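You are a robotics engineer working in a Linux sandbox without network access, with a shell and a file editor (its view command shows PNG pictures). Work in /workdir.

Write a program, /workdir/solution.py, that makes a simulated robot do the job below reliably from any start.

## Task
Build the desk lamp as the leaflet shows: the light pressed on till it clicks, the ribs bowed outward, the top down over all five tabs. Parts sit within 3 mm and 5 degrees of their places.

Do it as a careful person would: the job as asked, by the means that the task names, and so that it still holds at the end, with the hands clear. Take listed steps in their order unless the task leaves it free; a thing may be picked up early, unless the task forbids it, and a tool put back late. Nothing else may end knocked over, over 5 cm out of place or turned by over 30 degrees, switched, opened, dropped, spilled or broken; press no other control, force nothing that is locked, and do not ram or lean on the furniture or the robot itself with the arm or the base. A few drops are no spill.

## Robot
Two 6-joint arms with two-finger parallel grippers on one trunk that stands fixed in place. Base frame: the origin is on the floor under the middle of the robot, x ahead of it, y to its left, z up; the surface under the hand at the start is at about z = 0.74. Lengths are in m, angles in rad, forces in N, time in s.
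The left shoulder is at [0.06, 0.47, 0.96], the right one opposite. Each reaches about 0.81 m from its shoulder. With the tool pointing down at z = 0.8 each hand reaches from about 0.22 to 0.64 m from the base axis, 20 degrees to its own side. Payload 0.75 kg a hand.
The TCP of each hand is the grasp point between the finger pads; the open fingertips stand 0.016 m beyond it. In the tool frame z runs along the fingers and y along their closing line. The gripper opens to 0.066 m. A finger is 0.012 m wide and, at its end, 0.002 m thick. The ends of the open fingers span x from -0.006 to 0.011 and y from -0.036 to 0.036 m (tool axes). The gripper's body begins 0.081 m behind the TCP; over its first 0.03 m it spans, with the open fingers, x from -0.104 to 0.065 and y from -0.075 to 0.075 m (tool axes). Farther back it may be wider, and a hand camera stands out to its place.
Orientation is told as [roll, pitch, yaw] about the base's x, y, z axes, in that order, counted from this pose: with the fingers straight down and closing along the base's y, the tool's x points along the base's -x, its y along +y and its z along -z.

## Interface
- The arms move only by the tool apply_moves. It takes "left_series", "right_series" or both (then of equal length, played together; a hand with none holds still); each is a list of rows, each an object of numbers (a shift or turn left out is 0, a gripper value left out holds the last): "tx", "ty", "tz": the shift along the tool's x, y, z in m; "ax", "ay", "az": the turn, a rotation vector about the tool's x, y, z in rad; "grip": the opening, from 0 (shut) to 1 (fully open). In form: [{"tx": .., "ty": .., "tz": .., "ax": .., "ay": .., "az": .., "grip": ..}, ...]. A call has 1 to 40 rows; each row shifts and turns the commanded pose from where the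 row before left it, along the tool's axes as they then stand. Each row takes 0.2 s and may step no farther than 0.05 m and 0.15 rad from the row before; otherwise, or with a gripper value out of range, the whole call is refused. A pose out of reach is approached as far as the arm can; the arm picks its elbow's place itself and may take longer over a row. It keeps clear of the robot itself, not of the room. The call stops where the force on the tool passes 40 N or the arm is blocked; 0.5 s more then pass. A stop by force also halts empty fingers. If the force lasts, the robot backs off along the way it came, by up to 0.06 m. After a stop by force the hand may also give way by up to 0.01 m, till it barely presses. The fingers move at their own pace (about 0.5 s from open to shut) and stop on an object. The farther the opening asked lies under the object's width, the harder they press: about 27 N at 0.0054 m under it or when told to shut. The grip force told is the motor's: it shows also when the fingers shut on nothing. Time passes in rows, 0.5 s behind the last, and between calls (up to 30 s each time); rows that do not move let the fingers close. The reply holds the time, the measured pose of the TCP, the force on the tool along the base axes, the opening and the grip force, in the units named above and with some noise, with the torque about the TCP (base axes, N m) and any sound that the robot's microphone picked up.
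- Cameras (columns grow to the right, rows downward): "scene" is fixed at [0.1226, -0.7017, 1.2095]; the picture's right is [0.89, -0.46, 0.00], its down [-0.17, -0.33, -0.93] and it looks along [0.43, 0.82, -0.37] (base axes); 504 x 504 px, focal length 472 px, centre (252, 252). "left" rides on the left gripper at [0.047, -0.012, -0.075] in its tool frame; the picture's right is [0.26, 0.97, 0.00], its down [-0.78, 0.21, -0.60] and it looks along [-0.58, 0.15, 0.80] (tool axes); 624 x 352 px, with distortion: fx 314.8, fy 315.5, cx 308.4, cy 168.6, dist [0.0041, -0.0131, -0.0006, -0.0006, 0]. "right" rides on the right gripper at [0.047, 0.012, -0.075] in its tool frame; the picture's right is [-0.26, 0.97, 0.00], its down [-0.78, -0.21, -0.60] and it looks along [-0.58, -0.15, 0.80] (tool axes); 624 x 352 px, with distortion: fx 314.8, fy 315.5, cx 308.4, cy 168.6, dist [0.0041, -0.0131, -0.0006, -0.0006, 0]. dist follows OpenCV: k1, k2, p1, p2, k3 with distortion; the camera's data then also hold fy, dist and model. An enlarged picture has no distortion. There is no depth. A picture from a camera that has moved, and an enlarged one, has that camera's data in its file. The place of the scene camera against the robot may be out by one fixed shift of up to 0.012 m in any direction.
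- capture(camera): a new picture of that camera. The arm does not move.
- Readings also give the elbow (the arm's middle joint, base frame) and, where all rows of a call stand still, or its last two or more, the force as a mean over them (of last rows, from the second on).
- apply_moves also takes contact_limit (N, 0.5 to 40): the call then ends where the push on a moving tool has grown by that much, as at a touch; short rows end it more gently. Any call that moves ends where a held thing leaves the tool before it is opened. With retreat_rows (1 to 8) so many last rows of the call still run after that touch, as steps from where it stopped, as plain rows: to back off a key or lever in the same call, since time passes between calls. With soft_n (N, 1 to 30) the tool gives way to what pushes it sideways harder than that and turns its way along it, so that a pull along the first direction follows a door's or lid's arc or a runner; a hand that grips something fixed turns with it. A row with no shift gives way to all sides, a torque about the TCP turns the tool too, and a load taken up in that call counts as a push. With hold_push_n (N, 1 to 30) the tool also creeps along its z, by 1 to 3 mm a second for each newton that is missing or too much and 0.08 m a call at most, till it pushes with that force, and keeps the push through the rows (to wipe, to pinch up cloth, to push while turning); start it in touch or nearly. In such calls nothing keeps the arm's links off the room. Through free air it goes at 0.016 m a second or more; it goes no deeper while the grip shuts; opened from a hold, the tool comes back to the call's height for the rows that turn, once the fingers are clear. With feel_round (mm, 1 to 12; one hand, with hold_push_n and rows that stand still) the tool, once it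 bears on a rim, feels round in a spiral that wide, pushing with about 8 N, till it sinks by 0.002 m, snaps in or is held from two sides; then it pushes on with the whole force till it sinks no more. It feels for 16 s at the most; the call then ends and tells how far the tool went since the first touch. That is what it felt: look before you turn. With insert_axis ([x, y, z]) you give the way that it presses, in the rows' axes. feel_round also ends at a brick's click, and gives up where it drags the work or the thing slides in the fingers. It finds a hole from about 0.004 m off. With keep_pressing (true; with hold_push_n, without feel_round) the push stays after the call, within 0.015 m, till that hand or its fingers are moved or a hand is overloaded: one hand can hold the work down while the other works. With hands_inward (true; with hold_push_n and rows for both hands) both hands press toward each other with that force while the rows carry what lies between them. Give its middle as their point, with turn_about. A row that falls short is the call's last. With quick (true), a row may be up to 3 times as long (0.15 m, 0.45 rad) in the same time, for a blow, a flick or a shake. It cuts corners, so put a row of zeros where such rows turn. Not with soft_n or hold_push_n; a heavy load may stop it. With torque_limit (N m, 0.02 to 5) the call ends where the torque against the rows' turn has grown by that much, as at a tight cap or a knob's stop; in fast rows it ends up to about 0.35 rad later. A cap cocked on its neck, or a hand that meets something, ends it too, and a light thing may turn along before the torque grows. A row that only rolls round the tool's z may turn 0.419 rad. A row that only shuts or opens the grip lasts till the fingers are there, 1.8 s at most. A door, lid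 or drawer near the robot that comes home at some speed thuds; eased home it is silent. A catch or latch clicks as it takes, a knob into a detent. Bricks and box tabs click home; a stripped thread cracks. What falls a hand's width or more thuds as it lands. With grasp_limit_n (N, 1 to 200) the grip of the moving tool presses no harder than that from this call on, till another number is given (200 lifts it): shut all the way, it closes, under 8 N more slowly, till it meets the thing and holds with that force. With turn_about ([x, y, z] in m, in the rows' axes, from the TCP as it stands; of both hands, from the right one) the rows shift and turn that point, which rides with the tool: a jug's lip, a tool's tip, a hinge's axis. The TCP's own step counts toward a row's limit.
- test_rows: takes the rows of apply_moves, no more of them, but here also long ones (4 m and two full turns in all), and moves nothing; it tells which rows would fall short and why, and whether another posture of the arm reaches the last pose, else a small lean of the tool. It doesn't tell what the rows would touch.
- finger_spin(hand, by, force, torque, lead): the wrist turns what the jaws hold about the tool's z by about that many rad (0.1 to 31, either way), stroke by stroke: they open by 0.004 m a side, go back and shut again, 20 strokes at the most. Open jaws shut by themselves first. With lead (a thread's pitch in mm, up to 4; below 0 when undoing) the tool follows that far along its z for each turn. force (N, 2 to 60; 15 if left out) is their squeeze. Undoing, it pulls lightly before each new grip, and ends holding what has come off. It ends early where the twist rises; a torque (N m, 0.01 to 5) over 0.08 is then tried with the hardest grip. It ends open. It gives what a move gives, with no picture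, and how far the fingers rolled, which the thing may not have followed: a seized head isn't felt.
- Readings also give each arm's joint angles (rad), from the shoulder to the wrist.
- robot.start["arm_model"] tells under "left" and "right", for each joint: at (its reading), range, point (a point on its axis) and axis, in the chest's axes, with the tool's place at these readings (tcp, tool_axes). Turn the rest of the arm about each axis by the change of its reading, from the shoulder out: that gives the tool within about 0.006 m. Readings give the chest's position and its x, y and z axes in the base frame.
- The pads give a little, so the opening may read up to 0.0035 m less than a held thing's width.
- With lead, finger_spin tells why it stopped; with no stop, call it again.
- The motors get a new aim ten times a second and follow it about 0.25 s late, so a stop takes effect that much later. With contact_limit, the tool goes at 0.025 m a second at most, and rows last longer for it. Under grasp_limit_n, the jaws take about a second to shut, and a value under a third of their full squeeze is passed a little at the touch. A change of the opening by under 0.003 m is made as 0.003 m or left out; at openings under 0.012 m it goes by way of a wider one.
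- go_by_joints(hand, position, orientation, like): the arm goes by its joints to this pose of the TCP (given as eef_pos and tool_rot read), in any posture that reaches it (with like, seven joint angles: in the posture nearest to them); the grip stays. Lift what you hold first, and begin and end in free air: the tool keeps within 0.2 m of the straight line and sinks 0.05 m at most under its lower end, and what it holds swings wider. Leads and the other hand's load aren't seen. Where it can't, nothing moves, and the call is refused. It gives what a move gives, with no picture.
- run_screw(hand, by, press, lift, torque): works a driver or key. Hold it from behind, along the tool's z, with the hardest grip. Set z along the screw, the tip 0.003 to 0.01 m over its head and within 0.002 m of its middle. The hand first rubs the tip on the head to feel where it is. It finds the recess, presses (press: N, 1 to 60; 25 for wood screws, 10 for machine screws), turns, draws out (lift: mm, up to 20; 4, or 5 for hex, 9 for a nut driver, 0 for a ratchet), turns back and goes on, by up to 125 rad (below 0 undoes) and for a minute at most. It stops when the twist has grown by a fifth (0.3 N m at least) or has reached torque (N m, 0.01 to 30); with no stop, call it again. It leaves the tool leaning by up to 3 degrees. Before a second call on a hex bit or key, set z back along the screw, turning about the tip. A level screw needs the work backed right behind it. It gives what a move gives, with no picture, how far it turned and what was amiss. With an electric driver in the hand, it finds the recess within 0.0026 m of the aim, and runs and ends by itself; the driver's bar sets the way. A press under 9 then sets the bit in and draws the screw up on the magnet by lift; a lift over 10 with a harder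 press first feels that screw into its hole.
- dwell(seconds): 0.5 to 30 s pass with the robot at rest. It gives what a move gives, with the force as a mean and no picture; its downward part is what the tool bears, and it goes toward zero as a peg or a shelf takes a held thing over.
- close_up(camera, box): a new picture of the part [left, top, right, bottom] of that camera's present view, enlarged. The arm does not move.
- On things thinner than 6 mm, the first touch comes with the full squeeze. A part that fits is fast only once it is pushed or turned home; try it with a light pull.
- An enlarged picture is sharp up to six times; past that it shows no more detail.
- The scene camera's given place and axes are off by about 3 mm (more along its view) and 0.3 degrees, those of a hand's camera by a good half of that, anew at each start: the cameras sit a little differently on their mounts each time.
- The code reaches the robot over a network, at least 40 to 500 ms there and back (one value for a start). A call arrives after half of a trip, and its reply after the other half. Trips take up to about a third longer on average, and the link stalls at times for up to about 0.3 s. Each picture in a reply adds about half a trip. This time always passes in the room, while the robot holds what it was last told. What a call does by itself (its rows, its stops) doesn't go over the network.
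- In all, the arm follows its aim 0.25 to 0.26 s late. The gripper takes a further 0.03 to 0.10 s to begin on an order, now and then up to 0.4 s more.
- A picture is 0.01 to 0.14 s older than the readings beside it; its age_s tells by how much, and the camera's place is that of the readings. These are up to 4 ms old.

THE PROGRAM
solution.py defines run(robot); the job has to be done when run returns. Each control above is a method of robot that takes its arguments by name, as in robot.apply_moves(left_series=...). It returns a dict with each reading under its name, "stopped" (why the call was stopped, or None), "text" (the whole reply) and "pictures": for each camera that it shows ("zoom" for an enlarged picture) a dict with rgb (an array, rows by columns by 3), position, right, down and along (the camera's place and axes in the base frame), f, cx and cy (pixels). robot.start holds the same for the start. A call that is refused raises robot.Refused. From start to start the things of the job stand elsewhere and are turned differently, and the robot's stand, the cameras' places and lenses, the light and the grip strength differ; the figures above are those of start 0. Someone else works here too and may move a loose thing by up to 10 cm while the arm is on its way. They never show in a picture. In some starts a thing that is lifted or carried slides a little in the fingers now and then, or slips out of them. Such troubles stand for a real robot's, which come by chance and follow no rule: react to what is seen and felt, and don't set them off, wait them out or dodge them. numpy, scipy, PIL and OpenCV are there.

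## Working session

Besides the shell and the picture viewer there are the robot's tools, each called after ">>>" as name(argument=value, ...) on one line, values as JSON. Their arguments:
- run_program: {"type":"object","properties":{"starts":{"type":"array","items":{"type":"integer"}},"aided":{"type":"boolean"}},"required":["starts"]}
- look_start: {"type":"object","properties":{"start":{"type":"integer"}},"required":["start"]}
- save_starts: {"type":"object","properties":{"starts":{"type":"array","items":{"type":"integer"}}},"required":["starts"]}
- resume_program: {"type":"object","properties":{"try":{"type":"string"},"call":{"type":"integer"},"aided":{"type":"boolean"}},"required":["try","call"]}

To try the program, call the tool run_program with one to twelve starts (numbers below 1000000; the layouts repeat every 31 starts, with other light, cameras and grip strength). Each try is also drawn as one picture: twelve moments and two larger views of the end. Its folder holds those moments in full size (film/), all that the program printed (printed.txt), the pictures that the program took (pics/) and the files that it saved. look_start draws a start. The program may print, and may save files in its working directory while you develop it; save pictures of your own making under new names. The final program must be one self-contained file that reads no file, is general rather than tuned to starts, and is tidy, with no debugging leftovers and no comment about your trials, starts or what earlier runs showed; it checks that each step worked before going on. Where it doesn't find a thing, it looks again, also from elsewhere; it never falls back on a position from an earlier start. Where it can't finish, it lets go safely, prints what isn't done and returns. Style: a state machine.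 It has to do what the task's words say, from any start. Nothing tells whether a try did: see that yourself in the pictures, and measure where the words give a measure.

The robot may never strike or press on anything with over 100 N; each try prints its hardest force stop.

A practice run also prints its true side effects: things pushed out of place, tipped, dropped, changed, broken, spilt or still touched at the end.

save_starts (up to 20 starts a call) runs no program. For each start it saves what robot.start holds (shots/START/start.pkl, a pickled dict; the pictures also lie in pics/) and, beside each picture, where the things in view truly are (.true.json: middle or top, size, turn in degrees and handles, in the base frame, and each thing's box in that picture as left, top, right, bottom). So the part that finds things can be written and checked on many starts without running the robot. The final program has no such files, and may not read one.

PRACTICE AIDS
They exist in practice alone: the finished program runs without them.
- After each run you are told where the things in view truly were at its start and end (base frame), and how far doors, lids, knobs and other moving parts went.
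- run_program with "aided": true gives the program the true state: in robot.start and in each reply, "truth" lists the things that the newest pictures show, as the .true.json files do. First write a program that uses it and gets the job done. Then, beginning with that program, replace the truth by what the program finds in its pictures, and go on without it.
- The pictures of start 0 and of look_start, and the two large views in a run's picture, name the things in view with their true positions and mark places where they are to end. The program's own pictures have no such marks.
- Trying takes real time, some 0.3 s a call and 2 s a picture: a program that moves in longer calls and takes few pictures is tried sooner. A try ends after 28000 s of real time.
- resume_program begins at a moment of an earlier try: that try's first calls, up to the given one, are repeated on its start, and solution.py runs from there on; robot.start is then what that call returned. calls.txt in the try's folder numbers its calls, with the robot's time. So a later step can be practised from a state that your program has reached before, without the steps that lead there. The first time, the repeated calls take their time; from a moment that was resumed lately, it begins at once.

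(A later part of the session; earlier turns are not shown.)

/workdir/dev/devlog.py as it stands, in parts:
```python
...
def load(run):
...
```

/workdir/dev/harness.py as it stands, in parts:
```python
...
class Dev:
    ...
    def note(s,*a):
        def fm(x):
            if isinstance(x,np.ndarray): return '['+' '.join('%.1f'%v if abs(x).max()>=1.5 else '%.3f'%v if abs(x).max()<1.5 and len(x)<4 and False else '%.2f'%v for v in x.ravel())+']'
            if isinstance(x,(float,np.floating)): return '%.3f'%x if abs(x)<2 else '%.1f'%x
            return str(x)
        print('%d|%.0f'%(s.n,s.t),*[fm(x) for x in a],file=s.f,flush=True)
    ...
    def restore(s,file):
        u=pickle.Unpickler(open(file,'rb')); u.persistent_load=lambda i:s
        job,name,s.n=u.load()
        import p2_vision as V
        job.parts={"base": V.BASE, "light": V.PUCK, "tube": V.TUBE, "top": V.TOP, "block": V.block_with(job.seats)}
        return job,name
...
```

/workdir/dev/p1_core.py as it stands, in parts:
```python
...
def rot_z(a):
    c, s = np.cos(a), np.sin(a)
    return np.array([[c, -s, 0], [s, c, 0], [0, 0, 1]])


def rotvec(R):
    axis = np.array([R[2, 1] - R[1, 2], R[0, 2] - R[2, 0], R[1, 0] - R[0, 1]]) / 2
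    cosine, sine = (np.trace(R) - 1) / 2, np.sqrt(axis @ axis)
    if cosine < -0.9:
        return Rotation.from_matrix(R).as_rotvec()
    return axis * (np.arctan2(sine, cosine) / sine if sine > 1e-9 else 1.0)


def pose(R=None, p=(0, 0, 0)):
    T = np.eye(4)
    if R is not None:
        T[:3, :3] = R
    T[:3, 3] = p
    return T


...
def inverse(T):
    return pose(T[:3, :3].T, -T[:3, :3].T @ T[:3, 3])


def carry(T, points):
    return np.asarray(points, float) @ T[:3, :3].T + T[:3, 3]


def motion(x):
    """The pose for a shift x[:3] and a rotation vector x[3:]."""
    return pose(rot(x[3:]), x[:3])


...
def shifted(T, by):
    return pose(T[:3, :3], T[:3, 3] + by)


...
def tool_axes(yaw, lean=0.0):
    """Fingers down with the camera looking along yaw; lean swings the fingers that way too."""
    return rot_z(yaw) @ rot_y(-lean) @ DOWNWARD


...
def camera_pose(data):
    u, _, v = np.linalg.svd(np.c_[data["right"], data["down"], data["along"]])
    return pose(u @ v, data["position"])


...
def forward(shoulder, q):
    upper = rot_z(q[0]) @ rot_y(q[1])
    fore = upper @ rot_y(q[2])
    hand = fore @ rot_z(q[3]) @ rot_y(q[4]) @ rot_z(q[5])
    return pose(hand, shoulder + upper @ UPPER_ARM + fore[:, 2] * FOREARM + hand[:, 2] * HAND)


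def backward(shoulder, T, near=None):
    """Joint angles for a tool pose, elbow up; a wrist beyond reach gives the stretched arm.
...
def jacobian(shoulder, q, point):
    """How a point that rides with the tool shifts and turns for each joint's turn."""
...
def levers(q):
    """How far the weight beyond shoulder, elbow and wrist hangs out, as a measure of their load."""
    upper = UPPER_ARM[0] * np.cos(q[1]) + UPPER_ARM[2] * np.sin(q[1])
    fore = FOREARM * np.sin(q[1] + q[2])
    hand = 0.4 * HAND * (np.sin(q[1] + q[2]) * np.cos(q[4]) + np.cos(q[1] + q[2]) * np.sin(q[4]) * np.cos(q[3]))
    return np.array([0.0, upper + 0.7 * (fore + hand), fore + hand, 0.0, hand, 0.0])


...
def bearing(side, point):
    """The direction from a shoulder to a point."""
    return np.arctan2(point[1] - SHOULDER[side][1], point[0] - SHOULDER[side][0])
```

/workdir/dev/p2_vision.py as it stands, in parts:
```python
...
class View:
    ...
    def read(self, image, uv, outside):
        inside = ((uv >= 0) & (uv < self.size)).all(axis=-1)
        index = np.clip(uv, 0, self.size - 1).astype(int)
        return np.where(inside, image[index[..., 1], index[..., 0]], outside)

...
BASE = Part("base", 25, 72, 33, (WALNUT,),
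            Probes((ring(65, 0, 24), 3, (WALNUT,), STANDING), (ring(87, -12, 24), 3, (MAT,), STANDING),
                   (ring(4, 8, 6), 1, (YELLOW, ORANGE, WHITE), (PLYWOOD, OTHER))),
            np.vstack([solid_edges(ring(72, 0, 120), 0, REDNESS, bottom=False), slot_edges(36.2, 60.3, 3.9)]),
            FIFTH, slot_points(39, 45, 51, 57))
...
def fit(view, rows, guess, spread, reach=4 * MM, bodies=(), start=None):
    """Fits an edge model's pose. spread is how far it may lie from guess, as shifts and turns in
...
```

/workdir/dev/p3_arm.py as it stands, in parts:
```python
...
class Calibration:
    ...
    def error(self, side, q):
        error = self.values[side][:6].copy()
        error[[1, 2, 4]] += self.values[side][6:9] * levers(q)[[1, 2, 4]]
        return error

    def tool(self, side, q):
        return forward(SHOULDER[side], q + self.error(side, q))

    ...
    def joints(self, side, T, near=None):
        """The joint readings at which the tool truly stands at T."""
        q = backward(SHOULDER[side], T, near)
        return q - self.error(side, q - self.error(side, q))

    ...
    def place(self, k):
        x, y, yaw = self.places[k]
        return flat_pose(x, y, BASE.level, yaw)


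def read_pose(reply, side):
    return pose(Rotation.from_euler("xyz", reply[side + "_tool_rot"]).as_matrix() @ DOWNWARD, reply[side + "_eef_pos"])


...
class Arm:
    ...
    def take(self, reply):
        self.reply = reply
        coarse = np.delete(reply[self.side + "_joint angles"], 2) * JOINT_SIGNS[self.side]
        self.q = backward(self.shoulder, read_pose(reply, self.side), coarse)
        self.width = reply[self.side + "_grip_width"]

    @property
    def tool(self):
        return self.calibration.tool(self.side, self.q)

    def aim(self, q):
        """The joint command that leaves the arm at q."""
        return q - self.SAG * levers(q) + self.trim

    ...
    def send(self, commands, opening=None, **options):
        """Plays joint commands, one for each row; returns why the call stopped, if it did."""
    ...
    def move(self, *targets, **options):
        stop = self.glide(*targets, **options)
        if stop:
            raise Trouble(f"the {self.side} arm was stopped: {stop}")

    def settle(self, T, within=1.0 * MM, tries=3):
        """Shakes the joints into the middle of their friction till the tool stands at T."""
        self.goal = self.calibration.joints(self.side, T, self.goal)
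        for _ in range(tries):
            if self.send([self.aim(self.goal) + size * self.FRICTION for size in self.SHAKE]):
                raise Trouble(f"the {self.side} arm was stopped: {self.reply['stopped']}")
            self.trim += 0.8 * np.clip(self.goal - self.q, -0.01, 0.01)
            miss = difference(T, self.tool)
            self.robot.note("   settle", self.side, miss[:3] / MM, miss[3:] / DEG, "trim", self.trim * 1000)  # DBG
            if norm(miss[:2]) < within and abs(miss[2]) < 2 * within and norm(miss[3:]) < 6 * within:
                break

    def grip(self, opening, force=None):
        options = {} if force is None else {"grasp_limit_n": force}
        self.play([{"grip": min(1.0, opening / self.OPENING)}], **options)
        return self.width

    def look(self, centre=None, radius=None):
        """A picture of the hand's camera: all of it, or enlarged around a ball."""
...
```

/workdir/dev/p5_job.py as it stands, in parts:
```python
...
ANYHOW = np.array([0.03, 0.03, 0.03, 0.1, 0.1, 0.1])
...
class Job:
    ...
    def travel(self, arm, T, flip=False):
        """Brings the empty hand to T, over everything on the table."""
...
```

```bash
cd /workdir/dev; cat > x1.py <<'E'
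from p5_job import *
import pickle
def experiment(job):
    arm=job.left; rb=job.robot
    T=pose(tool_axes(bearing('left',job.at['base'][:3,3])),job.at['base'][:3,3]+0.10*UP)
    job.travel(arm,T); arm.settle(T,tries=2)
    F=arm.FRICTION
    def fine():
        d=rb.capture(camera='left')['pictures']['left']
        return backward(arm.shoulder,camera_pose(d)@inverse(job.calibration.mounts['left']),arm.q)
    q0=q=fine(); t=rb.t
    for lead in (0,0,0.4,0.4,-0.4,-0.4,0.7,0.7,0.7,-0.7,-0.7,-0.7,1,1,1,-1,-1,-1,1.3,1.3,-1.3,-1.3,0):
        arm.send([arm.aim(q)+lead*F]*8); p=q; q=fine()
        rb.note(lead,'dt %.1f'%(rb.t-t),'dq',(q-p)*1000,'q',(q-q0)*1000,'coarse-fine',(arm.q-q)*1000); t=rb.t
E
```

```text
(no output)
```

>>> resume_program(try="012_start5", call=76)

```text
start 5: the program ran to its end; ended at 213 s after 52 calls; force stops 0; side effects: none; picture: runs/020_start5/film.png
truly, at the start (base frame, m): lamp base middle [0.579, 0.13, 0.756], turned -130.0 degrees; shade tube middle [0.413, 0.049, 0.795], turned -73.0 degrees; plywood rib middle [0.3, -0.053, 0.816], turned -146.0 degrees; plywood rib middle [0.325, -0.091, 0.816], turned -146.0 degrees; plywood rib middle [0.351, -0.129, 0.816], turned -146.0 degrees; plywood rib middle [0.377, -0.167, 0.816], turned -146.0 degrees; plywood rib middle [0.403, -0.206, 0.816], turned -146.0 degrees; lamp top middle [0.457, 0.501, 0.753], turned -91.0 degrees; puck light middle [0.328, 0.219, 0.753], turned 13.0 degrees; slotted block middle [0.357, -0.126, 0.75], turned -56.0 degrees
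truly, at the end (base frame, m): lamp base middle [0.444, 0.27, 0.756], turned -136.0 degrees; shade tube middle [0.413, 0.049, 0.795], turned -73.0 degrees; plywood rib middle [0.3, -0.053, 0.816], turned -146.0 degrees; plywood rib middle [0.325, -0.091, 0.816], turned -146.0 degrees; plywood rib middle [0.351, -0.129, 0.816], turned -146.0 degrees; plywood rib middle [0.377, -0.167, 0.816], turned -146.0 degrees; plywood rib middle [0.403, -0.206, 0.816], turned -146.0 degrees; lamp top middle [0.457, 0.501, 0.753], turned -91.0 degrees; puck light middle [0.328, 0.219, 0.753], turned 13.0 degrees; leaflet middle [0.808, 0.215, 0.873], turned -91.0 degrees; slotted block middle [0.357, -0.126, 0.75], turned -56.0 degrees
```

```bash
cd /workdir; cat runs/020_start5/notes.txt | cut -d' ' -f2- | cut -c1-170
```

```text
resumed (np.float64(0.0029840415461184306), '/workdir/runs/012_start5/ck_0076_fit_light.pkl') /workdir/runs/020_start5
   settle left [-0.25 0.69 -0.30] [-0.05 0.30 -0.27] trim [-2.0 0.3 -2.5 -2.8 1.2 2.6]
   settle left [-1.7 0.1 -0.4] [0.13 -0.20 0.08] trim [-3.0 -1.6 1.8 -0.7 1.6 -0.5]
0 dt 2.8 dq [-0.26 -0.19 0.44 0.07 0.47 -0.20] q [-0.26 -0.19 0.44 0.07 0.47 -0.20] coarse-fine [0.8 1.3 -2.3 0.9 3.0 1.0]
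0 dt 2.9 dq [-0.06 -0.49 0.88 0.04 -0.06 0.07] q [-0.33 -0.68 1.32 0.11 0.41 -0.12] coarse-fine [0.8 1.2 -2.1 0.9 2.7 0.9]
0.400 dt 2.8 dq [-0.3 -0.0 1.1 0.2 2.6 -0.7] q [-0.6 -0.7 2.4 0.3 3.0 -0.9] coarse-fine [1.0 1.0 -2.2 -0.4 2.2 2.2]
0.400 dt 2.9 dq [0.5 0.7 3.6 -0.2 -1.5 0.8] q [-0.1 -0.0 6.0 0.1 1.5 -0.0] coarse-fine [0.0 1.1 -3.2 1.2 4.4 0.3]
-0.400 dt 2.8 dq [-0.8 -0.1 -0.4 0.2 -2.5 -0.7] q [-0.9 -0.1 5.6 0.2 -1.0 -0.7] coarse-fine [0.5 0.2 -1.2 1.1 2.2 1.2]
-0.400 dt 2.8 dq [-2.4 0.2 -0.8 -0.2 -0.1 -1.1] q [-3.3 0.0 4.8 0.0 -1.1 -1.9] coarse-fine [0.8 -1.0 0.2 0.1 1.0 1.7]
0.700 dt 2.9 dq [-0.5 -0.7 3.8 5.6 3.3 -2.4] q [-3.8 -0.6 8.6 5.7 2.2 -4.2] coarse-fine [-0.1 -0.4 -0.5 1.7 1.6 -0.6]
0.700 dt 2.8 dq [-0.2 -0.3 7.5 5.3 -1.3 -0.2] q [-4.0 -0.9 16.1 11.0 0.9 -4.4] coarse-fine [0.7 2.0 -3.8 0.2 3.5 0.3]
0.700 dt 2.8 dq [-0.3 1.4 7.3 4.6 -1.2 -0.1] q [-4.3 0.4 23.4 15.6 -0.3 -4.5] coarse-fine [0.8 -0.5 -1.0 1.0 2.3 1.3]
-0.700 dt 2.8 dq [-5.2 -0.6 -1.6 -0.4 -4.8 -4.3] q [-9.5 -0.2 21.9 15.2 -5.1 -8.8] coarse-fine [-0.0 0.9 -1.3 1.3 2.7 0.1]
-0.700 dt 2.8 dq [-4.5 -1.0 -2.9 0.3 -3.1 -4.8] q [-13.9 -1.1 19.0 15.5 -8.2 -13.6] coarse-fine [0.4 0.2 -0.7 0.7 2.1 1.6]
-0.700 dt 2.9 dq [-5.6 -0.8 -1.9 -0.4 2.5 -4.0] q [-19.6 -1.9 17.1 15.1 -5.6 -17.6] coarse-fine [0.5 0.5 -0.7 1.0 1.5 0.2]
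1 dt 2.8 dq [0.7 0.8 6.2 4.4 6.0 3.5] q [-18.9 -1.1 23.3 19.5 0.4 -14.1] coarse-fine [-0.1 0.7 -2.1 0.3 2.3 -0.3]
1 dt 2.8 dq [-0.1 1.0 9.7 4.8 4.7 5.8] q [-19.0 -0.0 32.9 24.4 5.0 -8.3] coarse-fine [0.0 -0.3 -0.6 1.0 1.7 -1.4]
1 dt 2.9 dq [-0.5 0.7 5.4 5.7 6.7 -0.6] q [-19.5 0.7 38.3 30.1 11.7 -8.9] coarse-fine [0.2 0.7 -1.8 1.6 2.6 0.6]
-1 dt 2.8 dq [-4.3 -4.6 -2.1 -6.8 -4.2 -1.9] q [-23.8 -3.9 36.2 23.3 7.6 -10.8] coarse-fine [0.3 0.1 -0.9 0.8 1.9 -0.5]
-1 dt 2.8 dq [-2.8 -3.8 -3.9 -6.9 -4.3 -0.3] q [-26.6 -7.7 32.3 16.4 3.3 -11.1] coarse-fine [1.0 0.4 -0.9 -1.0 1.8 1.7]
-1 dt 2.9 dq [-5.0 -4.2 -3.3 -6.2 -5.1 -2.4] q [-31.6 -11.9 29.1 10.3 -1.8 -13.5] coarse-fine [0.9 0.2 -1.2 1.1 2.3 0.5]
1.300 dt 2.8 dq [0.4 1.6 16.2 6.5 4.6 6.8] q [-31.3 -10.3 45.3 16.7 2.8 -6.7] coarse-fine [0.7 1.5 -4.0 -1.8 3.3 1.7]
1.300 dt 2.8 dq [0.1 6.2 10.9 5.5 5.4 5.2] q [-31.2 -4.1 56.2 22.2 8.2 -1.5] coarse-fine [0.4 -0.9 -0.6 0.2 1.9 1.0]
-1.300 dt 2.9 dq [-6.2 -9.4 -1.4 -6.2 -11.7 -11.0] q [-37.3 -13.5 54.9 16.0 -3.4 -12.6] coarse-fine [-0.2 1.4 -1.5 1.8 1.5 0.2]
-1.300 dt 2.8 dq [-7.3 -6.4 -4.8 -8.4 -6.3 -8.8] q [-44.6 -19.9 50.1 7.6 -9.7 -21.4] coarse-fine [0.1 0.9 -2.2 1.1 2.5 -0.0]
0 dt 2.9 dq [-0.2 -0.8 0.4 -0.3 -2.3 0.0] q [-44.8 -20.7 50.5 7.3 -12.1 -21.4] coarse-fine [-0.3 1.7 -3.4 1.4 3.7 -0.7]
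```

```bash
cd /workdir/dev && python3 - <<'E'
s=open('p3_arm.py').read()
s=s.replace('''        self.reply = reply
        coarse = np.delete(reply[self.side + "_joint angles"], 2) * JOINT_SIGNS[self.side]
        self.q = backward(self.shoulder, read_pose(reply, self.side), coarse)
        self.width = reply[self.side + "_grip_width"]
''','''        """Takes in a reply; the finely told position of the tool sharpens the coarsely told angles."""
        self.reply, self.width = reply, reply[self.side + "_grip_width"]
        q = np.delete(reply[self.side + "_joint angles"], 2) * JOINT_SIGNS[self.side]
        near, told = forward(self.shoulder, q), read_pose(reply, self.side)
        weights = np.repeat([20.0, 1.0], 3)
        miss = np.r_[told[:3, 3] - near[:3, 3], rotvec(told[:3, :3] @ near[:3, :3].T)] * weights
        system = np.vstack([jacobian(self.shoulder, q, near[:3, 3]) * weights[:, None], np.eye(6)])
        self.q = q + np.linalg.lstsq(system, np.r_[miss, np.zeros(6)], rcond=None)[0]
''')
open('p3_arm.py','w').write(s)
E
cat > t8.py <<'E'
from p5_job import *
import pickle
log,_=pickle.load(open('/workdir/runs/020_start5/log.pkl','rb'))
import harness
job=harness.Dev.restore(type('X',(),{})(), '/workdir/runs/012_start5/ck_0076_fit_light.pkl')[0]
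a=job.left; D=[]
for n,name,k,r,tag in log:
    if 'left_eef_pos' not in r: print(name,r.keys()); continue
    a.take(r); q=np.delete(r['left_joint angles'],2)*JOINT_SIGNS['left']; D.append(a.q-q)
print(np.mean(D,0)*1000,np.std(D,0)*1000)
E
python3 t8.py | sort | uniq -c; cat /workdir/runs/012_start0/pics/000_left.json 2>/dev/null | head -30; ls /workdir/runs/012_start0/pics | head -3
```

```text
      1 [ 0.06915925 -1.47983713  1.08416913 -0.10194659  0.72535916 -0.2099475 ] [0.58829505 0.67235495 0.4892094  0.38094604 0.4333965  0.34668622]
     24 capture dict_keys(['stopped', 'text', 'taken'])
{"position": [0.2941, 0.0788, 1.109], "right": [-0.2532, 0.9671, 0.0207], "down": [0.7844, 0.1928, 0.5895], "along": [0.5661, 0.1655, -0.8075], "f": 314.8, "cx": 308.4, "cy": 168.6, "fy": 315.5, "dist": [0.0041, -0.0131, -0.0006, -0.0006, 0], "model": "radial", "age_s": 0.024}000_left.json
000_left.png
000_right.json
```

```bash
cd /workdir/dev && cat > t8.py <<'E'
from p5_job import *
import pickle
import harness
job=harness.Dev.restore(type('X',(),{})(), '/workdir/runs/012_start5/ck_0076_fit_light.pkl')[0]
for run in ('012_start0','012_start5','012_start19','017_start5'):
  log,_=pickle.load(open(f'/workdir/runs/{run}/log.pkl','rb'))
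  for a in job.arms.values():
    D=[];P=[]
    for n,name,k,r,tag in log:
        if 'left_eef_pos' not in r or not (k.get('hand')==a.side or a.side+'_series' in k): continue
        a.take(r); q=np.delete(r[a.side+'_joint angles'],2)*JOINT_SIGNS[a.side]; D.append(a.q-q); P.append(forward(a.shoulder,q)[:3,3]-r[a.side+'_eef_pos'])
    print(run,a.side,len(D),np.round(np.mean(D,0)*1000,2),np.round(np.std(D,0)*1000,2),np.round(np.mean(P,0)*1000,2),np.round(np.std(P,0)*1000,2))
E
python3 t8.py
```

```text
012_start0 left 48 [-0.12 -1.45  0.71 -0.18  0.78 -0.41] [0.51 0.65 0.79 0.43 0.54 0.37] [ 0.3  -0.1  -0.44] [0.32 0.28 0.38]
012_start0 right 13 [-0.29 -1.07  0.79 -0.03  0.92  0.35] [0.56 0.59 0.64 0.51 0.57 0.4 ] [ 0.17  0.39 -0.21] [0.23 0.25 0.45]
012_start5 left 48 [-0.08 -1.48  0.78 -0.06  0.84 -0.29] [0.62 0.6  0.7  0.5  0.55 0.39] [ 0.34 -0.15 -0.46] [0.25 0.27 0.37]
012_start5 right 12 [-0.22 -1.35  0.76 -0.12  0.7   0.23] [0.67 0.5  0.68 0.45 0.58 0.51] [ 0.21  0.28 -0.37] [0.39 0.28 0.35]
012_start19 left 59 [ 0.05 -1.46  0.78 -0.07  0.75 -0.33] [0.54 0.68 0.59 0.45 0.49 0.36] [ 0.28 -0.14 -0.45] [0.27 0.26 0.38]
012_start19 right 8 [-0.12 -1.31  0.87  0.19  0.77  0.42] [0.44 0.65 0.75 0.51 0.62 0.37] [ 0.35  0.2  -0.31] [0.16 0.25 0.47]
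017_start5 left 50 [ 0.09 -1.64  0.88 -0.06  0.73 -0.25] [0.62 0.63 0.53 0.46 0.49 0.41] [ 0.21 -0.2  -0.51] [0.24 0.32 0.29]
017_start5 right 6 [-0.41 -1.15  0.38  0.37  0.75  0.74] [0.75 0.26 0.36 0.5  0.29 0.33] [ 0.02  0.11 -0.54] [0.21 0.32 0.13]
```

```bash
cd /workdir/dev && python3 - <<'E'
s=open('p3_arm.py').read()
s=s.replace('''    def grip(self''','''    def course(self, point, goal):
        """The turns of shoulder, elbow and forearm that bring a point of the tool to the goal."""
        at = carry(self.tool, point)
        levers_ = jacobian(self.shoulder, self.q + self.calibration.error(self.side, self.q), at)[:3, 1:4]
        return np.linalg.solve(levers_, goal - at)

    def line_up(self, point, goal, within, tries=14):
        """Trims elbow and forearm till a turn of the shoulder alone will set the point on the goal.
        The elbow creeps under a small lead; the forearm sticks, so it takes a run at its place."""
        for _ in range(tries):
            _, bend, roll = self.course(point, goal)
            self.robot.note("   line up %.2f %.2f %.2f" % (_ * 430, bend * 530, roll * 240), "trim", self.trim * 1000)  # DBG
            hop = abs(roll) * 0.24 > within
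            if not hop and abs(bend) * 0.53 < within:
                return True
            before, command = self.q, self.aim(self.q)
            command[2] += np.clip(3 * bend, -0.007, 0.007)
            command[3] += roll * hop
            self.send([command - np.eye(6)[3] * 0.009 * hop] * 2 + [command] * 3)
            missed = np.r_[0, 0, np.clip(bend, -0.002, 0.002), roll * hop, 0, 0] - (self.q - before)
            self.trim += 0.5 * np.clip(missed, -0.002, 0.002) * (0, 0, 1, hop, 0, 0)
        return False

    def grip(self''')
open('p3_arm.py','w').write(s)
E
cat > x1.py <<'E'
from p5_job import *
import pickle
def experiment(job):
    arm=job.left; rb=job.robot; B=job.at['base']
    point=np.array([0,0,0.03])
    for k,(dx,dy,yaw) in enumerate([(0,0,0),(0.002,0.003,0),(-0.003,0.001,0),(0.03,0,1.2),(-0.03,0.02,-1.2),(0,0.04,2.4)]):
        T=pose(tool_axes(bearing('left',B[:3,3])+yaw),B[:3,3]+(dx,dy,0.13))
        arm.move(shifted(T,0.03*UP)) if k else job.travel(arm,shifted(T,0.03*UP))
        q=job.calibration.joints('left',T,arm.q); q[1]-=0.007; H=job.calibration.tool('left',q)
        arm.move(H,speed=0.05); arm.settle(H,1.5*MM,2); goal=carry(T,point)
        def vis(tag):
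            v=arm.look(B[:3,3],0.08); S,sh,c=fit(v,BASE.edges,B,ANYHOW,4*MM)
            p=carry(B@inverse(S)@arm.tool,point); R=rot_z(bearing('left',B[:3,3]))
            rb.note(tag,'reading',np.round(R.T@(carry(arm.tool,point)-goal)/MM,2).tolist(),'vision-reading',np.round(R.T@(p-carry(arm.tool,point))/MM,2).tolist(),sh,c)
        vis('settled')
        ok=arm.line_up(point,goal,0.15*MM); 
        drop=arm.course(point,goal)[0]; c=arm.aim(arm.q); e=np.eye(6)[1]
        arm.send([c+e*(0.011+drop*s) for s in (0.3,0.6,0.8,1,1,1)]+[c+e*drop])
        rb.note(ok,'after descent',arm.course(point,goal)*(430,530,240)); vis('down')
        arm.goal=arm.q
E
```

```text
(no output)
```

>>> resume_program(try="012_start5", call=76)

```text
start 5: the program ran to its end; ended at 368 s after 125 calls; force stops 0; side effects: none; picture: runs/021_start5/film.png
truly, at the start (base frame, m): lamp base middle [0.579, 0.13, 0.756], turned -130.0 degrees; shade tube middle [0.413, 0.049, 0.795], turned -73.0 degrees; plywood rib middle [0.3, -0.053, 0.816], turned -146.0 degrees; plywood rib middle [0.325, -0.091, 0.816], turned -146.0 degrees; plywood rib middle [0.351, -0.129, 0.816], turned -146.0 degrees; plywood rib middle [0.377, -0.167, 0.816], turned -146.0 degrees; plywood rib middle [0.403, -0.206, 0.816], turned -146.0 degrees; lamp top middle [0.457, 0.501, 0.753], turned -91.0 degrees; puck light middle [0.328, 0.219, 0.753], turned 13.0 degrees; slotted block middle [0.357, -0.126, 0.75], turned -56.0 degrees
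truly, at the end (base frame, m): lamp base middle [0.444, 0.27, 0.756], turned -136.0 degrees; shade tube middle [0.413, 0.049, 0.795], turned -73.0 degrees; plywood rib middle [0.3, -0.053, 0.816], turned -146.0 degrees; plywood rib middle [0.325, -0.091, 0.816], turned -146.0 degrees; plywood rib middle [0.351, -0.129, 0.816], turned -146.0 degrees; plywood rib middle [0.377, -0.167, 0.816], turned -146.0 degrees; plywood rib middle [0.403, -0.206, 0.816], turned -146.0 degrees; lamp top middle [0.457, 0.501, 0.753], turned -91.0 degrees; puck light middle [0.328, 0.219, 0.753], turned 13.0 degrees; leaflet middle [0.808, 0.215, 0.873], turned -91.0 degrees; slotted block middle [0.357, -0.126, 0.75], turned -56.0 degrees
```

```bash
cd /workdir; cat runs/021_start5/notes.txt | cut -d' ' -f2- | cut -c1-170
```

```text
resumed (np.float64(0.0029840415461184306), '/workdir/runs/012_start5/ck_0076_fit_light.pkl') /workdir/runs/021_start5
   settle left [-0.66 0.36 0.65] [-0.05 0.29 -0.03] trim [-1.4 -1.8 -2.1 -2.7 3.1 -0.3]
settled reading [0.92, 0.0, 2.07] vision-reading [0.88, -0.13, -0.11] 0.948 146
   line up 1.60 0.87 -0.00 trim [-1.4 -1.8 -2.1 -2.7 3.1 -0.3]
   line up 2.22 0.30 -0.39 trim [-1.4 -1.8 -1.1 -2.7 3.1 -0.3]
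   line up 2.92 -1.20 2.52 trim [-1.4 -1.8 -0.8 -1.7 3.1 -0.3]
   line up 4.70 -0.46 0.96 trim [-1.4 -1.8 0.2 -0.7 3.1 -0.3]
   line up 5.66 -1.93 0.90 trim [-1.4 -1.8 0.3 0.3 3.1 -0.3]
   line up 7.02 -3.38 0.82 trim [-1.4 -1.8 0.7 1.3 3.1 -0.3]
   line up 8.28 -4.42 0.15 trim [-1.4 -1.8 0.7 1.2 3.1 -0.3]
   line up 8.53 -4.31 0.20 trim [-1.4 -1.8 0.2 1.2 3.1 -0.3]
   line up 9.73 -4.90 0.31 trim [-1.4 -1.8 0.7 1.6 3.1 -0.3]
   line up 10.51 -5.82 0.33 trim [-1.4 -1.8 0.5 2.2 3.1 -0.3]
   line up 12.03 -7.76 0.33 trim [-1.4 -1.8 -0.1 3.2 3.1 -0.3]
   line up 13.62 -7.74 0.42 trim [-1.4 -1.8 0.9 3.9 3.1 -0.3]
   line up 13.98 -7.87 0.43 trim [-1.4 -1.8 0.3 4.7 3.1 -0.3]
   line up 15.06 -9.38 0.25 trim [-1.4 -1.8 -0.5 5.3 3.1 -0.3]
False after descent [2.1 -12.0 -1.2]
down reading [-7.62, 0.85, -3.83] vision-reading [0.46, 0.04, -0.24] 0.948 163
   settle left [0.3 -0.3 1.8] [-0.31 0.09 0.38] trim [1.1 -3.8 -3.0 -0.2 6.2 -1.1]
settled reading [-0.92, -0.52, 1.26] vision-reading [0.9, -0.13, -0.23] 0.916 141
   line up 2.35 -2.14 0.59 trim [1.1 -3.8 -3.0 -0.2 6.2 -1.1]
   line up 3.08 -3.08 0.27 trim [1.1 -3.8 -2.1 0.4 6.2 -1.1]
   line up 4.59 -5.01 -0.69 trim [1.1 -3.8 -2.8 -0.6 6.2 -1.1]
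   line up 6.53 -7.36 0.98 trim [1.1 -3.8 -3.0 0.4 6.2 -1.1]
   line up 7.42 -8.83 -0.11 trim [1.1 -3.8 -3.4 0.7 6.2 -1.1]
   line up 7.72 -8.60 -0.11 trim [1.1 -3.8 -3.9 0.7 6.2 -1.1]
   line up 8.28 -8.72 0.01 trim [1.1 -3.8 -4.1 0.7 6.2 -1.1]
   line up 8.58 -8.54 -0.10 trim [1.1 -3.8 -4.7 0.7 6.2 -1.1]
   line up 9.79 -8.75 0.12 trim [1.1 -3.8 -4.6 0.7 6.2 -1.1]
   line up 10.41 -9.17 0.11 trim [1.1 -3.8 -5.2 0.7 6.2 -1.1]
   line up 11.01 -9.97 0.05 trim [1.1 -3.8 -5.3 0.7 6.2 -1.1]
   line up 11.24 -9.62 0.04 trim [1.1 -3.8 -6.0 0.7 6.2 -1.1]
   line up 11.44 -9.24 0.12 trim [1.1 -3.8 -6.6 0.7 6.2 -1.1]
   line up 12.16 -9.83 0.03 trim [1.1 -3.8 -6.7 0.7 6.2 -1.1]
False after descent [4.3 -11.8 -0.6]
down reading [-7.08, 0.21, -1.67] vision-reading [0.73, -0.23, -0.28] 0.950 152
   settle left [-1.9 1.3 -2.4] [-0.01 -0.34 -0.11] trim [-1.3 -2.9 -2.2 0.7 4.5 -2.0]
   settle left [-0.34 1.29 -1.21] [-0.15 -0.10 -0.10] trim [-2.7 -1.5 -0.8 -1.6 3.2 -1.1]
settled reading [0.67, 1.13, 3.91] vision-reading [0.65, -0.19, 0.05] 0.974 151
   line up 4.04 -0.27 -1.30 trim [-2.7 -1.5 -0.8 -1.6 3.2 -1.1]
   line up 4.64 -0.86 1.45 trim [-2.7 -1.5 0.2 -0.6 3.2 -1.1]
   line up 4.54 -0.68 2.41 trim [-2.7 -1.5 -0.4 0.4 3.2 -1.1]
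   line up 6.08 -3.39 -0.48 trim [-2.7 -1.5 -0.9 0.4 3.2 -1.1]
   line up 7.41 -3.75 0.01 trim [-2.7 -1.5 -0.1 0.3 3.2 -1.1]
   line up 7.65 -3.64 0.06 trim [-2.7 -1.5 -0.5 0.3 3.2 -1.1]
   line up 7.86 -3.51 0.08 trim [-2.7 -1.5 -1.1 0.3 3.2 -1.1]
   line up 8.08 -3.37 0.12 trim [-2.7 -1.5 -1.7 0.3 3.2 -1.1]
   line up 9.09 -2.78 0.45 trim [-2.7 -1.5 -0.7 0.3 3.2 -1.1]
   line up 9.78 -3.34 0.75 trim [-2.7 -1.5 -1.5 1.3 3.2 -1.1]
   line up 10.92 -3.98 1.52 trim [-2.7 -1.5 -1.1 2.3 3.2 -1.1]
   line up 11.43 -4.34 0.79 trim [-2.7 -1.5 -1.7 3.3 3.2 -1.1]
   line up 11.76 -4.36 1.15 trim [-2.7 -1.5 -2.4 4.3 3.2 -1.1]
   line up 11.49 -3.50 -1.27 trim [-2.7 -1.5 -3.0 3.3 3.2 -1.1]
False after descent [0.9 -5.5 -0.0]
down reading [-3.42, -0.16, -1.66] vision-reading [0.44, -0.2, -0.27] 0.882 142
   settle left [1.8 -0.8 1.5] [-0.20 -0.02 0.29] trim [1.2 -4.5 -1.5 2.4 3.0 -0.6]
   settle left [1.01 -0.56 -1.14] [0.14 -0.12 0.18] trim [3.6 -2.1 -2.3 1.5 3.8 -0.5]
settled reading [0.38, -0.89, 4.14] vision-reading [0.03, -0.16, 0.24] 0.925 136
   line up 4.30 -0.87 1.01 trim [3.6 -2.1 -2.3 1.5 3.8 -0.5]
   line up 4.26 -0.06 0.69 trim [3.6 -2.1 -1.3 2.5 3.8 -0.5]
   line up 6.32 -3.46 0.25 trim [3.6 -2.1 -0.8 3.2 3.8 -0.5]
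   line up 7.20 -4.73 -0.10 trim [3.6 -2.1 -1.4 2.9 3.8 -0.5]
   line up 7.17 -4.31 -0.13 trim [3.6 -2.1 -2.0 2.9 3.8 -0.5]
   line up 7.42 -4.25 -0.17 trim [3.6 -2.1 -2.7 2.9 3.8 -0.5]
   line up 9.10 -5.38 -0.46 trim [3.6 -2.1 -1.9 2.2 3.8 -0.5]
   line up 10.03 -6.72 -0.62 trim [3.6 -2.1 -2.2 1.2 3.8 -0.5]
   line up 11.29 -6.82 0.20 trim [3.6 -2.1 -1.2 1.7 3.8 -0.5]
   line up 12.26 -8.01 -0.11 trim [3.6 -2.1 -2.1 1.9 3.8 -0.5]
   line up 12.31 -7.57 -0.02 trim [3.6 -2.1 -2.7 1.9 3.8 -0.5]
   line up 13.58 -7.47 -0.03 trim [3.6 -2.1 -1.7 1.9 3.8 -0.5]
   line up 13.72 -7.20 -0.13 trim [3.6 -2.1 -2.1 1.9 3.8 -0.5]
   line up 14.34 -6.95 -0.28 trim [3.6 -2.1 -1.8 1.9 3.8 -0.5]
False after descent [3.7 -11.1 -0.5]
down reading [-6.56, 0.74, -1.85] vision-reading [-0.18, 0.06, 0.05] 0.925 136
   settle left [2.2 -1.0 1.5] [0.22 0.21 -0.15] trim [1.0 -2.1 -5.7 -1.0 4.3 -0.1]
   settle left [0.48 -0.62 0.26] [0.10 0.12 -0.11] trim [1.1 -1.8 -7.0 -2.3 3.4 2.1]
settled reading [-0.56, -0.61, 2.39] vision-reading [0.12, -0.44, -0.33] 0.955 191
   line up 3.64 -1.93 0.71 trim [1.1 -1.8 -7.0 -2.3 3.4 2.1]
   line up 4.26 1.17 -0.20 trim [1.1 -1.8 -6.0 -1.3 3.4 2.1]
   line up 4.81 0.50 0.98 trim [1.1 -1.8 -5.0 -0.3 3.4 2.1]
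   line up 5.38 -0.11 0.95 trim [1.1 -1.8 -4.1 0.7 3.4 2.1]
   line up 5.96 -0.75 0.91 trim [1.1 -1.8 -3.9 1.7 3.4 2.1]
   line up 7.17 -1.13 0.10 trim [1.1 -1.8 -4.1 1.5 3.4 2.1]
   line up 7.63 0.17 -0.23 trim [1.1 -1.8 -3.1 1.5 3.4 2.1]
   line up 7.78 0.27 -0.28 trim [1.1 -1.8 -2.8 1.0 3.4 2.1]
   line up 7.81 0.40 -0.34 trim [1.1 -1.8 -2.4 0.4 3.4 2.1]
   line up 7.79 0.44 -0.36 trim [1.1 -1.8 -2.2 -0.4 3.4 2.1]
   line up 7.95 0.31 0.54 trim [1.1 -1.8 -1.8 0.6 3.4 2.1]
   line up 8.00 0.19 0.41 trim [1.1 -1.8 -1.5 1.3 3.4 2.1]
   line up 8.00 0.19 0.41 trim [1.1 -1.8 -1.3 2.1 3.4 2.1]
   line up 8.13 -0.05 0.37 trim [1.1 -1.8 -1.3 3.0 3.4 2.1]
False after descent [-0.6 -0.4 -2.2]
down reading [-0.69, 1.01, -0.84] vision-reading [-0.04, -0.38, -0.54] 0.943 198
   settle left [-0.76 -0.11 1.32] [-0.17 -0.35 0.29] trim [0.8 -5.2 0.2 1.5 0.5 -1.2]
settled reading [-1.33, 0.59, 1.55] vision-reading [0.74, 0.61, -0.62] 0.917 100
   line up 3.10 -2.85 -0.82 trim [0.8 -5.2 0.2 1.5 0.5 -1.2]
   line up 1.90 0.15 -0.73 trim [0.8 -5.2 1.2 1.6 0.5 -1.2]
   line up 1.76 0.57 -0.79 trim [0.8 -5.2 1.2 0.6 0.5 -1.2]
   line up 2.02 -1.46 0.93 trim [0.8 -5.2 0.2 1.6 0.5 -1.2]
   line up 1.84 0.44 0.06 trim [0.8 -5.2 0.2 0.9 0.5 -1.2]
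   line up 1.00 2.41 -0.29 trim [0.8 -5.2 0.6 0.9 0.5 -1.2]
   line up 0.58 1.09 0.97 trim [0.8 -5.2 -0.4 1.9 0.5 -1.2]
   line up 0.50 1.15 -0.77 trim [0.8 -5.2 0.2 0.9 0.5 -1.2]
   line up -0.25 1.41 0.84 trim [0.8 -5.2 0.2 1.9 0.5 -1.2]
   line up -0.17 0.38 -0.04 trim [0.8 -5.2 -0.3 2.7 0.5 -1.2]
   line up -1.61 1.50 -0.39 trim [0.8 -5.2 -1.1 2.7 0.5 -1.2]
   line up -1.91 -0.44 -0.25 trim [0.8 -5.2 -2.1 2.6 0.5 -1.2]
   line up -2.09 0.36 0.08 trim [0.8 -5.2 -2.1 3.1 0.5 -1.2]
   line up -2.04 0.64 -0.05 trim [0.8 -5.2 -1.7 3.1 0.5 -1.2]
False after descent [-2.0 1.4 -0.7]
down reading [1.04, 1.03, -1.46] vision-reading [0.08, -0.16, -0.26] 0.947 108
```

```bash
cd /workdir/dev && cat > t8.py <<'E'
from p5_job import *
import pickle,sys
import harness
job=harness.Dev.restore(type('X',(),{})(), '/workdir/runs/012_start5/ck_0076_fit_light.pkl')[0]
a=job.left
log,_=pickle.load(open(f'/workdir/runs/{sys.argv[1]}/log.pkl','rb')); cmd=None; last=None
for n,name,k,r,tag in log:
    if name=='go_by_joints': cmd=pose(Rotation.from_euler('xyz',k['orientation']).as_matrix()@DOWNWARD,k['position']); hop=0
    elif name=='apply_moves':
        qs=[]
        for row in k['left_series']: cmd=cmd@motion(np.array([row.get(x,0) for x in ('tx','ty','tz','ax','ay','az')])); qs.append(backward(a.shoulder,cmd))
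        hop=np.ptp(qs,axis=0)[3]>0.005
    else: continue
    a.take(r); qc=backward(a.shoulder,cmd)
    if last is not None and int(sys.argv[2])<=n<=int(sys.argv[3]): print(n,'hop' if hop else '   ','lead',np.round((qc-last+a.SAG*levers(last))*1000,1),'dq',np.round((a.q-last)*1000,1),r.get('left_mean force'))
    last=a.q
E
python3 t8.py 021_start5 80 120
```

```text
Traceback (most recent call last):
  File "/workdir/dev/t8.py", line 11, in <module>
    for row in k['left_series']: cmd=cmd@motion(np.array([row.get(x,0) for x in ('tx','ty','tz','ax','ay','az')])); qs.append(backward(a.shoulder,cmd))
                                     ~~~^~~~~~~~~~~~~~~~~~~~~~~~~~~~~~~~~~~~~~~~~~~~~~~~~~~~~~~~~~~~~~~~~~~~~~~~~~
ValueError: matmul: Input operand 0 does not have enough dimensions (has 0, gufunc core with signature (n?,k),(k,m?)->(n?,m?) requires 1)
```

```bash
cd /workdir/dev && sed -i 's/cmd=None; last=None/cmd=job.left.command; last=None/' t8.py && python3 t8.py 021_start5 80 120
```

```text
80     lead [ -3.8  26.9  51.    0.4 -90.1  -0.9] dq [ -2.1  30.5  50.    0.  -85.2  -2. ] None
81 hop lead [-1.7 -3.4  0.8  0.4 -4.9  1.1] dq [-0.2 -0.6  1.5  3.3 -6.8  1.3] None
83     lead [-2.  -3.3  6.5 -3.3 -0.9 -0.9] dq [-0.1 -0.4  0.7  0.   1.3  0. ] [1.49, -0.73, 0.01]
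84 hop lead [-1.4 -1.8  0.6 -4.3  3.1 -0.3] dq [  0.3   0.1  -0.  -12.8   3.6   2.5] [-0.22, 0.03, -0.75]
85 hop lead [-1.4 -1.8 -7.6  8.8  3.1 -0.3] dq [-0.2 -0.5 -7.2  7.   7.5  2.8] [-1.07, 0.54, -0.88]
86 hop lead [-1.4 -1.8 -2.4  3.3  3.1 -0.3] dq [ 0.   0.2 -1.   0.2  4.9  0.3] [-1.3, 0.87, -0.7]
87 hop lead [-1.4 -1.8 -6.7  4.1  3.1 -0.3] dq [ 0.1  0.4 -2.8  0.1  7.1  0.4] [-1.57, 1.35, -1.1]
88 hop lead [-1.4 -1.8 -6.3  4.7  3.1 -0.3] dq [-0.5 -0.3 -2.1  3.7  5.2 -0.7] [-1.51, 0.5, -0.76]
89     lead [-1.4 -1.8 -6.3  1.2  3.1 -0.3] dq [-0.1 -0.1 -1.  -0.   1.   0. ] [-0.68, 0.72, -0.63]
90 hop lead [-1.4 -1.8 -6.8  2.   3.1 -0.3] dq [-0.2 -0.2 -2.9 -0.   5.1  0.2] [-1.12, 0.85, -0.56]
91 hop lead [-1.4 -1.8 -6.3  2.9  3.1 -0.3] dq [-0.1  0.3 -1.6  0.   4.2  0.2] [-1.07, 0.75, -0.98]
92 hop lead [-1.4 -1.8 -6.5  3.6  3.1 -0.3] dq [ 0.3 -0.6 -0.9 -0.5  5.8  0. ] [-1.0, 0.85, -0.88]
93 hop lead [-1.4 -1.8 -7.1  4.5  3.1 -0.3] dq [-0.2 -0.1 -5.5 -0.   7.1  0.3] [-1.61, 1.12, -0.53]
94 hop lead [-1.4 -1.8 -6.1  5.6  3.1 -0.3] dq [-0.  -0.2 -0.8  0.   1.3  0. ] [0.4, -0.17, -0.8]
95 hop lead [-1.4 -1.8 -6.7  6.5  3.1 -0.3] dq [ 0.  -0.4 -0.4  0.8  4.1 -0.4] [-1.28, 0.72, -1.2]
96 hop lead [-1.4 -1.8 -7.5  6.3  3.1 -0.3] dq [-0.2 -0.1 -1.5  2.4  3.2 -0.4] [-1.06, 0.38, -1.01]
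97     lead [-1.4 34.9 -0.7  4.6  3.1 -0.3] dq [ 0.4 34.4 -0.6  3.   5.3 -0. ] None
99     lead [  6.8 -69.1 -17.8  -0.2  17.8   3.2] dq [  3.4 -65.  -25.3  -0.6  21.6   4. ] None
100     lead [  3.4  25.9  57.7   0.4 -90.7  -0.8] dq [  0.7  30.8  56.    2.1 -83.4  -0.3] None
101 hop lead [ 2.8 -4.9  1.4 -1.7 -7.3 -0.5] dq [  1.1  -0.6   5.   -0.3 -14.2   0.8] None
103 hop lead [ 0.8 -5.8 -7.   0.9  7.8 -2. ] dq [-0.3 -0.2 -0.8 -0.1  8.8 -0.2] [0.65, -0.7, -0.9]
104 hop lead [ 1.1 -3.8 -9.1  1.6  6.2 -1.1] dq [ 0.4 -0.9 -0.6  3.2  5.4  2.9] [0.21, 0.35, -1.18]
105 hop lead [ 1.1 -3.8 -9.8 -3.4  6.2 -1.1] dq [-0.2 -0.7 -1.6 -6.5  7.7 -2.3] [-1.01, 0.39, -0.69]
106 hop lead [  1.1  -3.8 -10.    4.5   6.2  -1.1] dq [ 0.5  0.4 -1.2  3.4  5.   0.3] [-0.9, 0.28, -1.22]
107     lead [  1.1  -3.8 -10.4   0.7   6.2  -1.1] dq [ 0.  -0.3 -1.1  0.   0.8  0.1] [-0.85, 0.22, -0.83]
108     lead [  1.1  -3.8 -10.9   0.7   6.2  -1.1] dq [-0.2 -0.2 -1.5 -0.1  2.2  0. ] [-1.24, 0.71, -1.03]
109     lead [  1.1  -3.8 -11.1   0.7   6.2  -1.1] dq [ 0.2 -0.3 -0.9  0.1  0.8  0.1] [-0.74, 0.22, -1.07]
110     lead [  1.1  -3.8 -11.7   0.7   6.2  -1.1] dq [-0.6 -1.2 -2.1  0.2  3.2 -0.1] [-1.25, 0.7, -0.94]
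111     lead [  1.1  -3.8 -11.6   0.7   6.2  -1.1] dq [ 0.  -0.3 -0.9 -0.   2.2  0.1] [-0.68, 0.72, -1.04]
112     lead [  1.1  -3.8 -12.2   0.7   6.2  -1.1] dq [-0.2  0.7 -1.8  0.6  4.1  0.1] [-0.65, 0.38, -1.16]
113     lead [  1.1  -3.8 -12.3   0.7   6.2  -1.1] dq [ 0.1 -0.6 -0.5 -0.1 -0.1  0. ] [0.12, -0.22, -1.19]
114     lead [  1.1  -3.8 -13.    0.7   6.2  -1.1] dq [-0.2 -0.3 -0.9 -0.   0.2 -0. ] [0.05, -0.06, -0.8]
115     lead [  1.1  -3.8 -13.6   0.7   6.2  -1.1] dq [ 0.4  0.2 -1.7 -0.4  3.6 -1. ] [-0.43, 0.17, -1.1]
116     lead [  1.1  -3.8 -13.7   0.7   6.2  -1.1] dq [-0.2 -1.1 -0.1  0.3 -0.2  0.8] [-0.32, 0.33, -1.18]
117     lead [ 1.1 25.5 -7.7  0.7  6.2 -1.1] dq [ 0.7 22.1 -0.8  1.4  5.9 -0. ] None
119     lead [ -5.8 -64.5 -27.1  -7.1  41.5 -12.4] dq [ -3.4 -65.8 -31.4 -10.6  47.4 -11.7] None
120     lead [ -2.4  31.7  54.4   3.5 -93.2  -0.7] dq [  0.   34.7  56.2   3.1 -87.6  -0.3] None
```

```bash
cd /workdir/dev && cat > x1.py <<'E'
from p5_job import *
import pickle
def experiment(job):
    arm=job.left; rb=job.robot; B=job.at['base']; arm.trim[:]=0
    point=np.array([0,0,0.09]); rng=np.random.default_rng(0)
    T=pose(tool_axes(bearing('left',B[:3,3])),B[:3,3]+(0,0,0.08)); job.travel(arm,T); q0=arm.goal; c=arm.aim(q0); F=arm.FRICTION; R=rot_z(bearing('left',B[:3,3]))
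    big=np.array([0,1,1,0,0,0]); small=1-big; S=np.array([6,14,11,6,5,7])*1e-3
    V={'A':[s*F for s in arm.SHAKE],
       'B':[s*S*big+w*S*small for s,w in zip((1.3,-1.1,0.9,-0.7,0.5,0,0,0,0),(0,0,0,0,0,-1.7,-1.7,0,0))],
       'C':[s*S for s in (1.4,-1.3,1.2,-1.1,1,-0.9,0.8,-0.7,0.6,-0.5,0.4,-0.3,0)],
       'D':[s*S for s in (1.5,1.5,-1.2,-1.2,0.9,0.9,-0.7,-0.7,0.5,0.5,0)],
       'E':[s*S*big+w*S*small for s,w in zip((1.2,-1.0,0.8,-0.6,0.4,0,0,0,0,0),(1.5,-1.5,1.5,-1.5,1.3,-1.1,0.9,-0.7,0.5,0))]}
    for name,seq in V.items():
        Q=[];P=[]
        for k in range(10):
            d=rng.normal(size=6)*S
            arm.send([c+d,c+d]+[c+s for s in seq]); Q.append(arm.q-q0); P.append(R.T@(carry(arm.tool,point)-carry(T,point)))
        rb.note(name,'q mean',np.mean(Q,0)*1000,'sd',np.std(Q,0)*1000,'p mean',np.mean(P,0)*1000,'sd',np.std(P,0)*1000)
E
```

```text
(no output)
```

>>> resume_program(try="012_start5", call=76)

```text
start 5: the program ran to its end; ended at 304 s after 53 calls; force stops 0; side effects: none; picture: runs/022_start5/film.png
truly, at the start (base frame, m): lamp base middle [0.579, 0.13, 0.756], turned -130.0 degrees; shade tube middle [0.413, 0.049, 0.795], turned -73.0 degrees; plywood rib middle [0.3, -0.053, 0.816], turned -146.0 degrees; plywood rib middle [0.325, -0.091, 0.816], turned -146.0 degrees; plywood rib middle [0.351, -0.129, 0.816], turned -146.0 degrees; plywood rib middle [0.377, -0.167, 0.816], turned -146.0 degrees; plywood rib middle [0.403, -0.206, 0.816], turned -146.0 degrees; lamp top middle [0.457, 0.501, 0.753], turned -91.0 degrees; puck light middle [0.328, 0.219, 0.753], turned 13.0 degrees; slotted block middle [0.357, -0.126, 0.75], turned -56.0 degrees
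truly, at the end (base frame, m): lamp base middle [0.444, 0.27, 0.756], turned -136.0 degrees; shade tube middle [0.413, 0.049, 0.795], turned -73.0 degrees; plywood rib middle [0.3, -0.053, 0.816], turned -146.0 degrees; plywood rib middle [0.325, -0.091, 0.816], turned -146.0 degrees; plywood rib middle [0.351, -0.129, 0.816], turned -146.0 degrees; plywood rib middle [0.377, -0.167, 0.816], turned -146.0 degrees; plywood rib middle [0.403, -0.206, 0.816], turned -146.0 degrees; lamp top middle [0.457, 0.501, 0.753], turned -91.0 degrees; puck light middle [0.328, 0.219, 0.753], turned 13.0 degrees; leaflet middle [0.808, 0.215, 0.873], turned -91.0 degrees; slotted block middle [0.357, -0.126, 0.75], turned -56.0 degrees
```

```bash
cd /workdir; cat runs/022_start5/notes.txt | cut -d' ' -f2- | cut -c1-170
```

```text
resumed (np.float64(0.0029840415461184306), '/workdir/runs/012_start5/ck_0076_fit_light.pkl') /workdir/runs/022_start5
A q mean [0.0 2.5 -0.3 0.2 1.9 0.6] sd [2.2 0.8 2.2 1.3 2.8 2.7] p mean [-0.94 0.07 -1.02] sd [1.26 1.23 0.68]
B q mean [-5.7 -1.1 3.1 -4.2 4.8 -5.0] sd [1.9 2.3 2.6 2.1 2.5 3.4] p mean [-2.6 -3.5 -0.3] sd [1.31 0.72 1.34]
C q mean [-0.9 -3.1 5.4 -2.9 2.2 3.0] sd [0.9 2.5 3.1 1.9 2.6 1.3] p mean [-2.4 -1.1 -0.0] sd [1.10 0.72 1.10]
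D q mean [-1.4 -7.8 7.2 -1.8 4.4 3.4] sd [2.0 2.9 4.3 1.3 2.9 2.4] p mean [-2.9 -1.1 1.6] sd [1.06 0.95 1.15]
E q mean [-3.4 2.6 1.5 -1.1 3.3 1.3] sd [1.7 4.8 3.3 2.0 3.5 2.0] p mean [-2.2 -1.8 -1.5] sd [1.3 0.6 1.6]
```

```bash
cd /workdir/dev && python3 - <<'E'
s=open('p3_arm.py').read()
a=s.index('        for _ in range(tries):\n            _, bend, roll'); b=s.index('    def grip(self')
s=s[:a]+'''        lead, offset = 0.0, 0.0
        for _ in range(tries):
            _, bend, roll = self.course(point, goal)
            hop, creep = abs(roll) * 0.26 > within, abs(bend) * 0.53 > 0.7 * within
            self.robot.note("   line up %.2f %.2f %.2f" % (_ * 430, bend * 530, roll * 260), "lead %.1f offset %.1f" % (lead * 1000, offset * 1000), (self.q - self.goal) * 1000)  # DBG
            if not hop and abs(bend) * 0.53 < within:
                return True
            lead = creep * (lead + 0.002 * np.sign(bend) if lead * bend > 0 else 0.004 * np.sign(bend))
            before, command = self.q, self.aim(self.q)
            command[2] += lead + creep * bend
            command[3] += hop * (roll + offset)
            self.send([command - np.eye(6)[3] * 0.016 * hop * np.sign(roll)] * 2 + [command] * 2)
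        return False

'''+s[b:]
s=s.replace("self.trim += 0.8 * np.clip(self.goal - self.q, -0.01, 0.01)","self.trim += 0.5 * np.clip(self.goal - self.q, -0.01, 0.01) * (self.SAG > 0)")
open('p3_arm.py','w').write(s)
E
cat > x1.py <<'E'
from p5_job import *
import pickle
def experiment(job):
    arm=job.left; rb=job.robot; B=job.at['base']; arm.trim*=(arm.SAG>0)
    point=np.array([0,0,0.09])
    for k,(dx,dy,yaw) in enumerate([(0,0,0),(0.002,0.003,0),(-0.003,0.001,0),(0.03,0,1.2),(-0.03,0.02,-1.2),(0,0.04,2.4),(0,0.04,2.4),(0,0.04,2.4)]):
        T=pose(tool_axes(bearing('left',B[:3,3])+yaw),B[:3,3]+(dx,dy,0.09))
        arm.move(shifted(T,0.03*UP)) if k else job.travel(arm,shifted(T,0.03*UP))
        q=job.calibration.joints('left',T,arm.q); q[1]-=0.007; H=job.calibration.tool('left',q)
        arm.move(H,speed=0.05); arm.settle(H,1.5*MM,1); goal=carry(T,point)
        ok=arm.line_up(point,goal,0.3*MM,10); q=arm.q
        drop=arm.course(point,goal)[0]; c=arm.aim(arm.q); e=np.eye(6)[1]
        arm.send([c+e*(0.011+drop*s) for s in (0.3,0.6,0.8,1,1,1)]+[c+e*drop])
        rb.note(ok,'after descent',arm.course(point,goal)*(430,530,260),(arm.q-q)*1000)
        arm.goal=arm.q
E
```

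```text
(no output)
```

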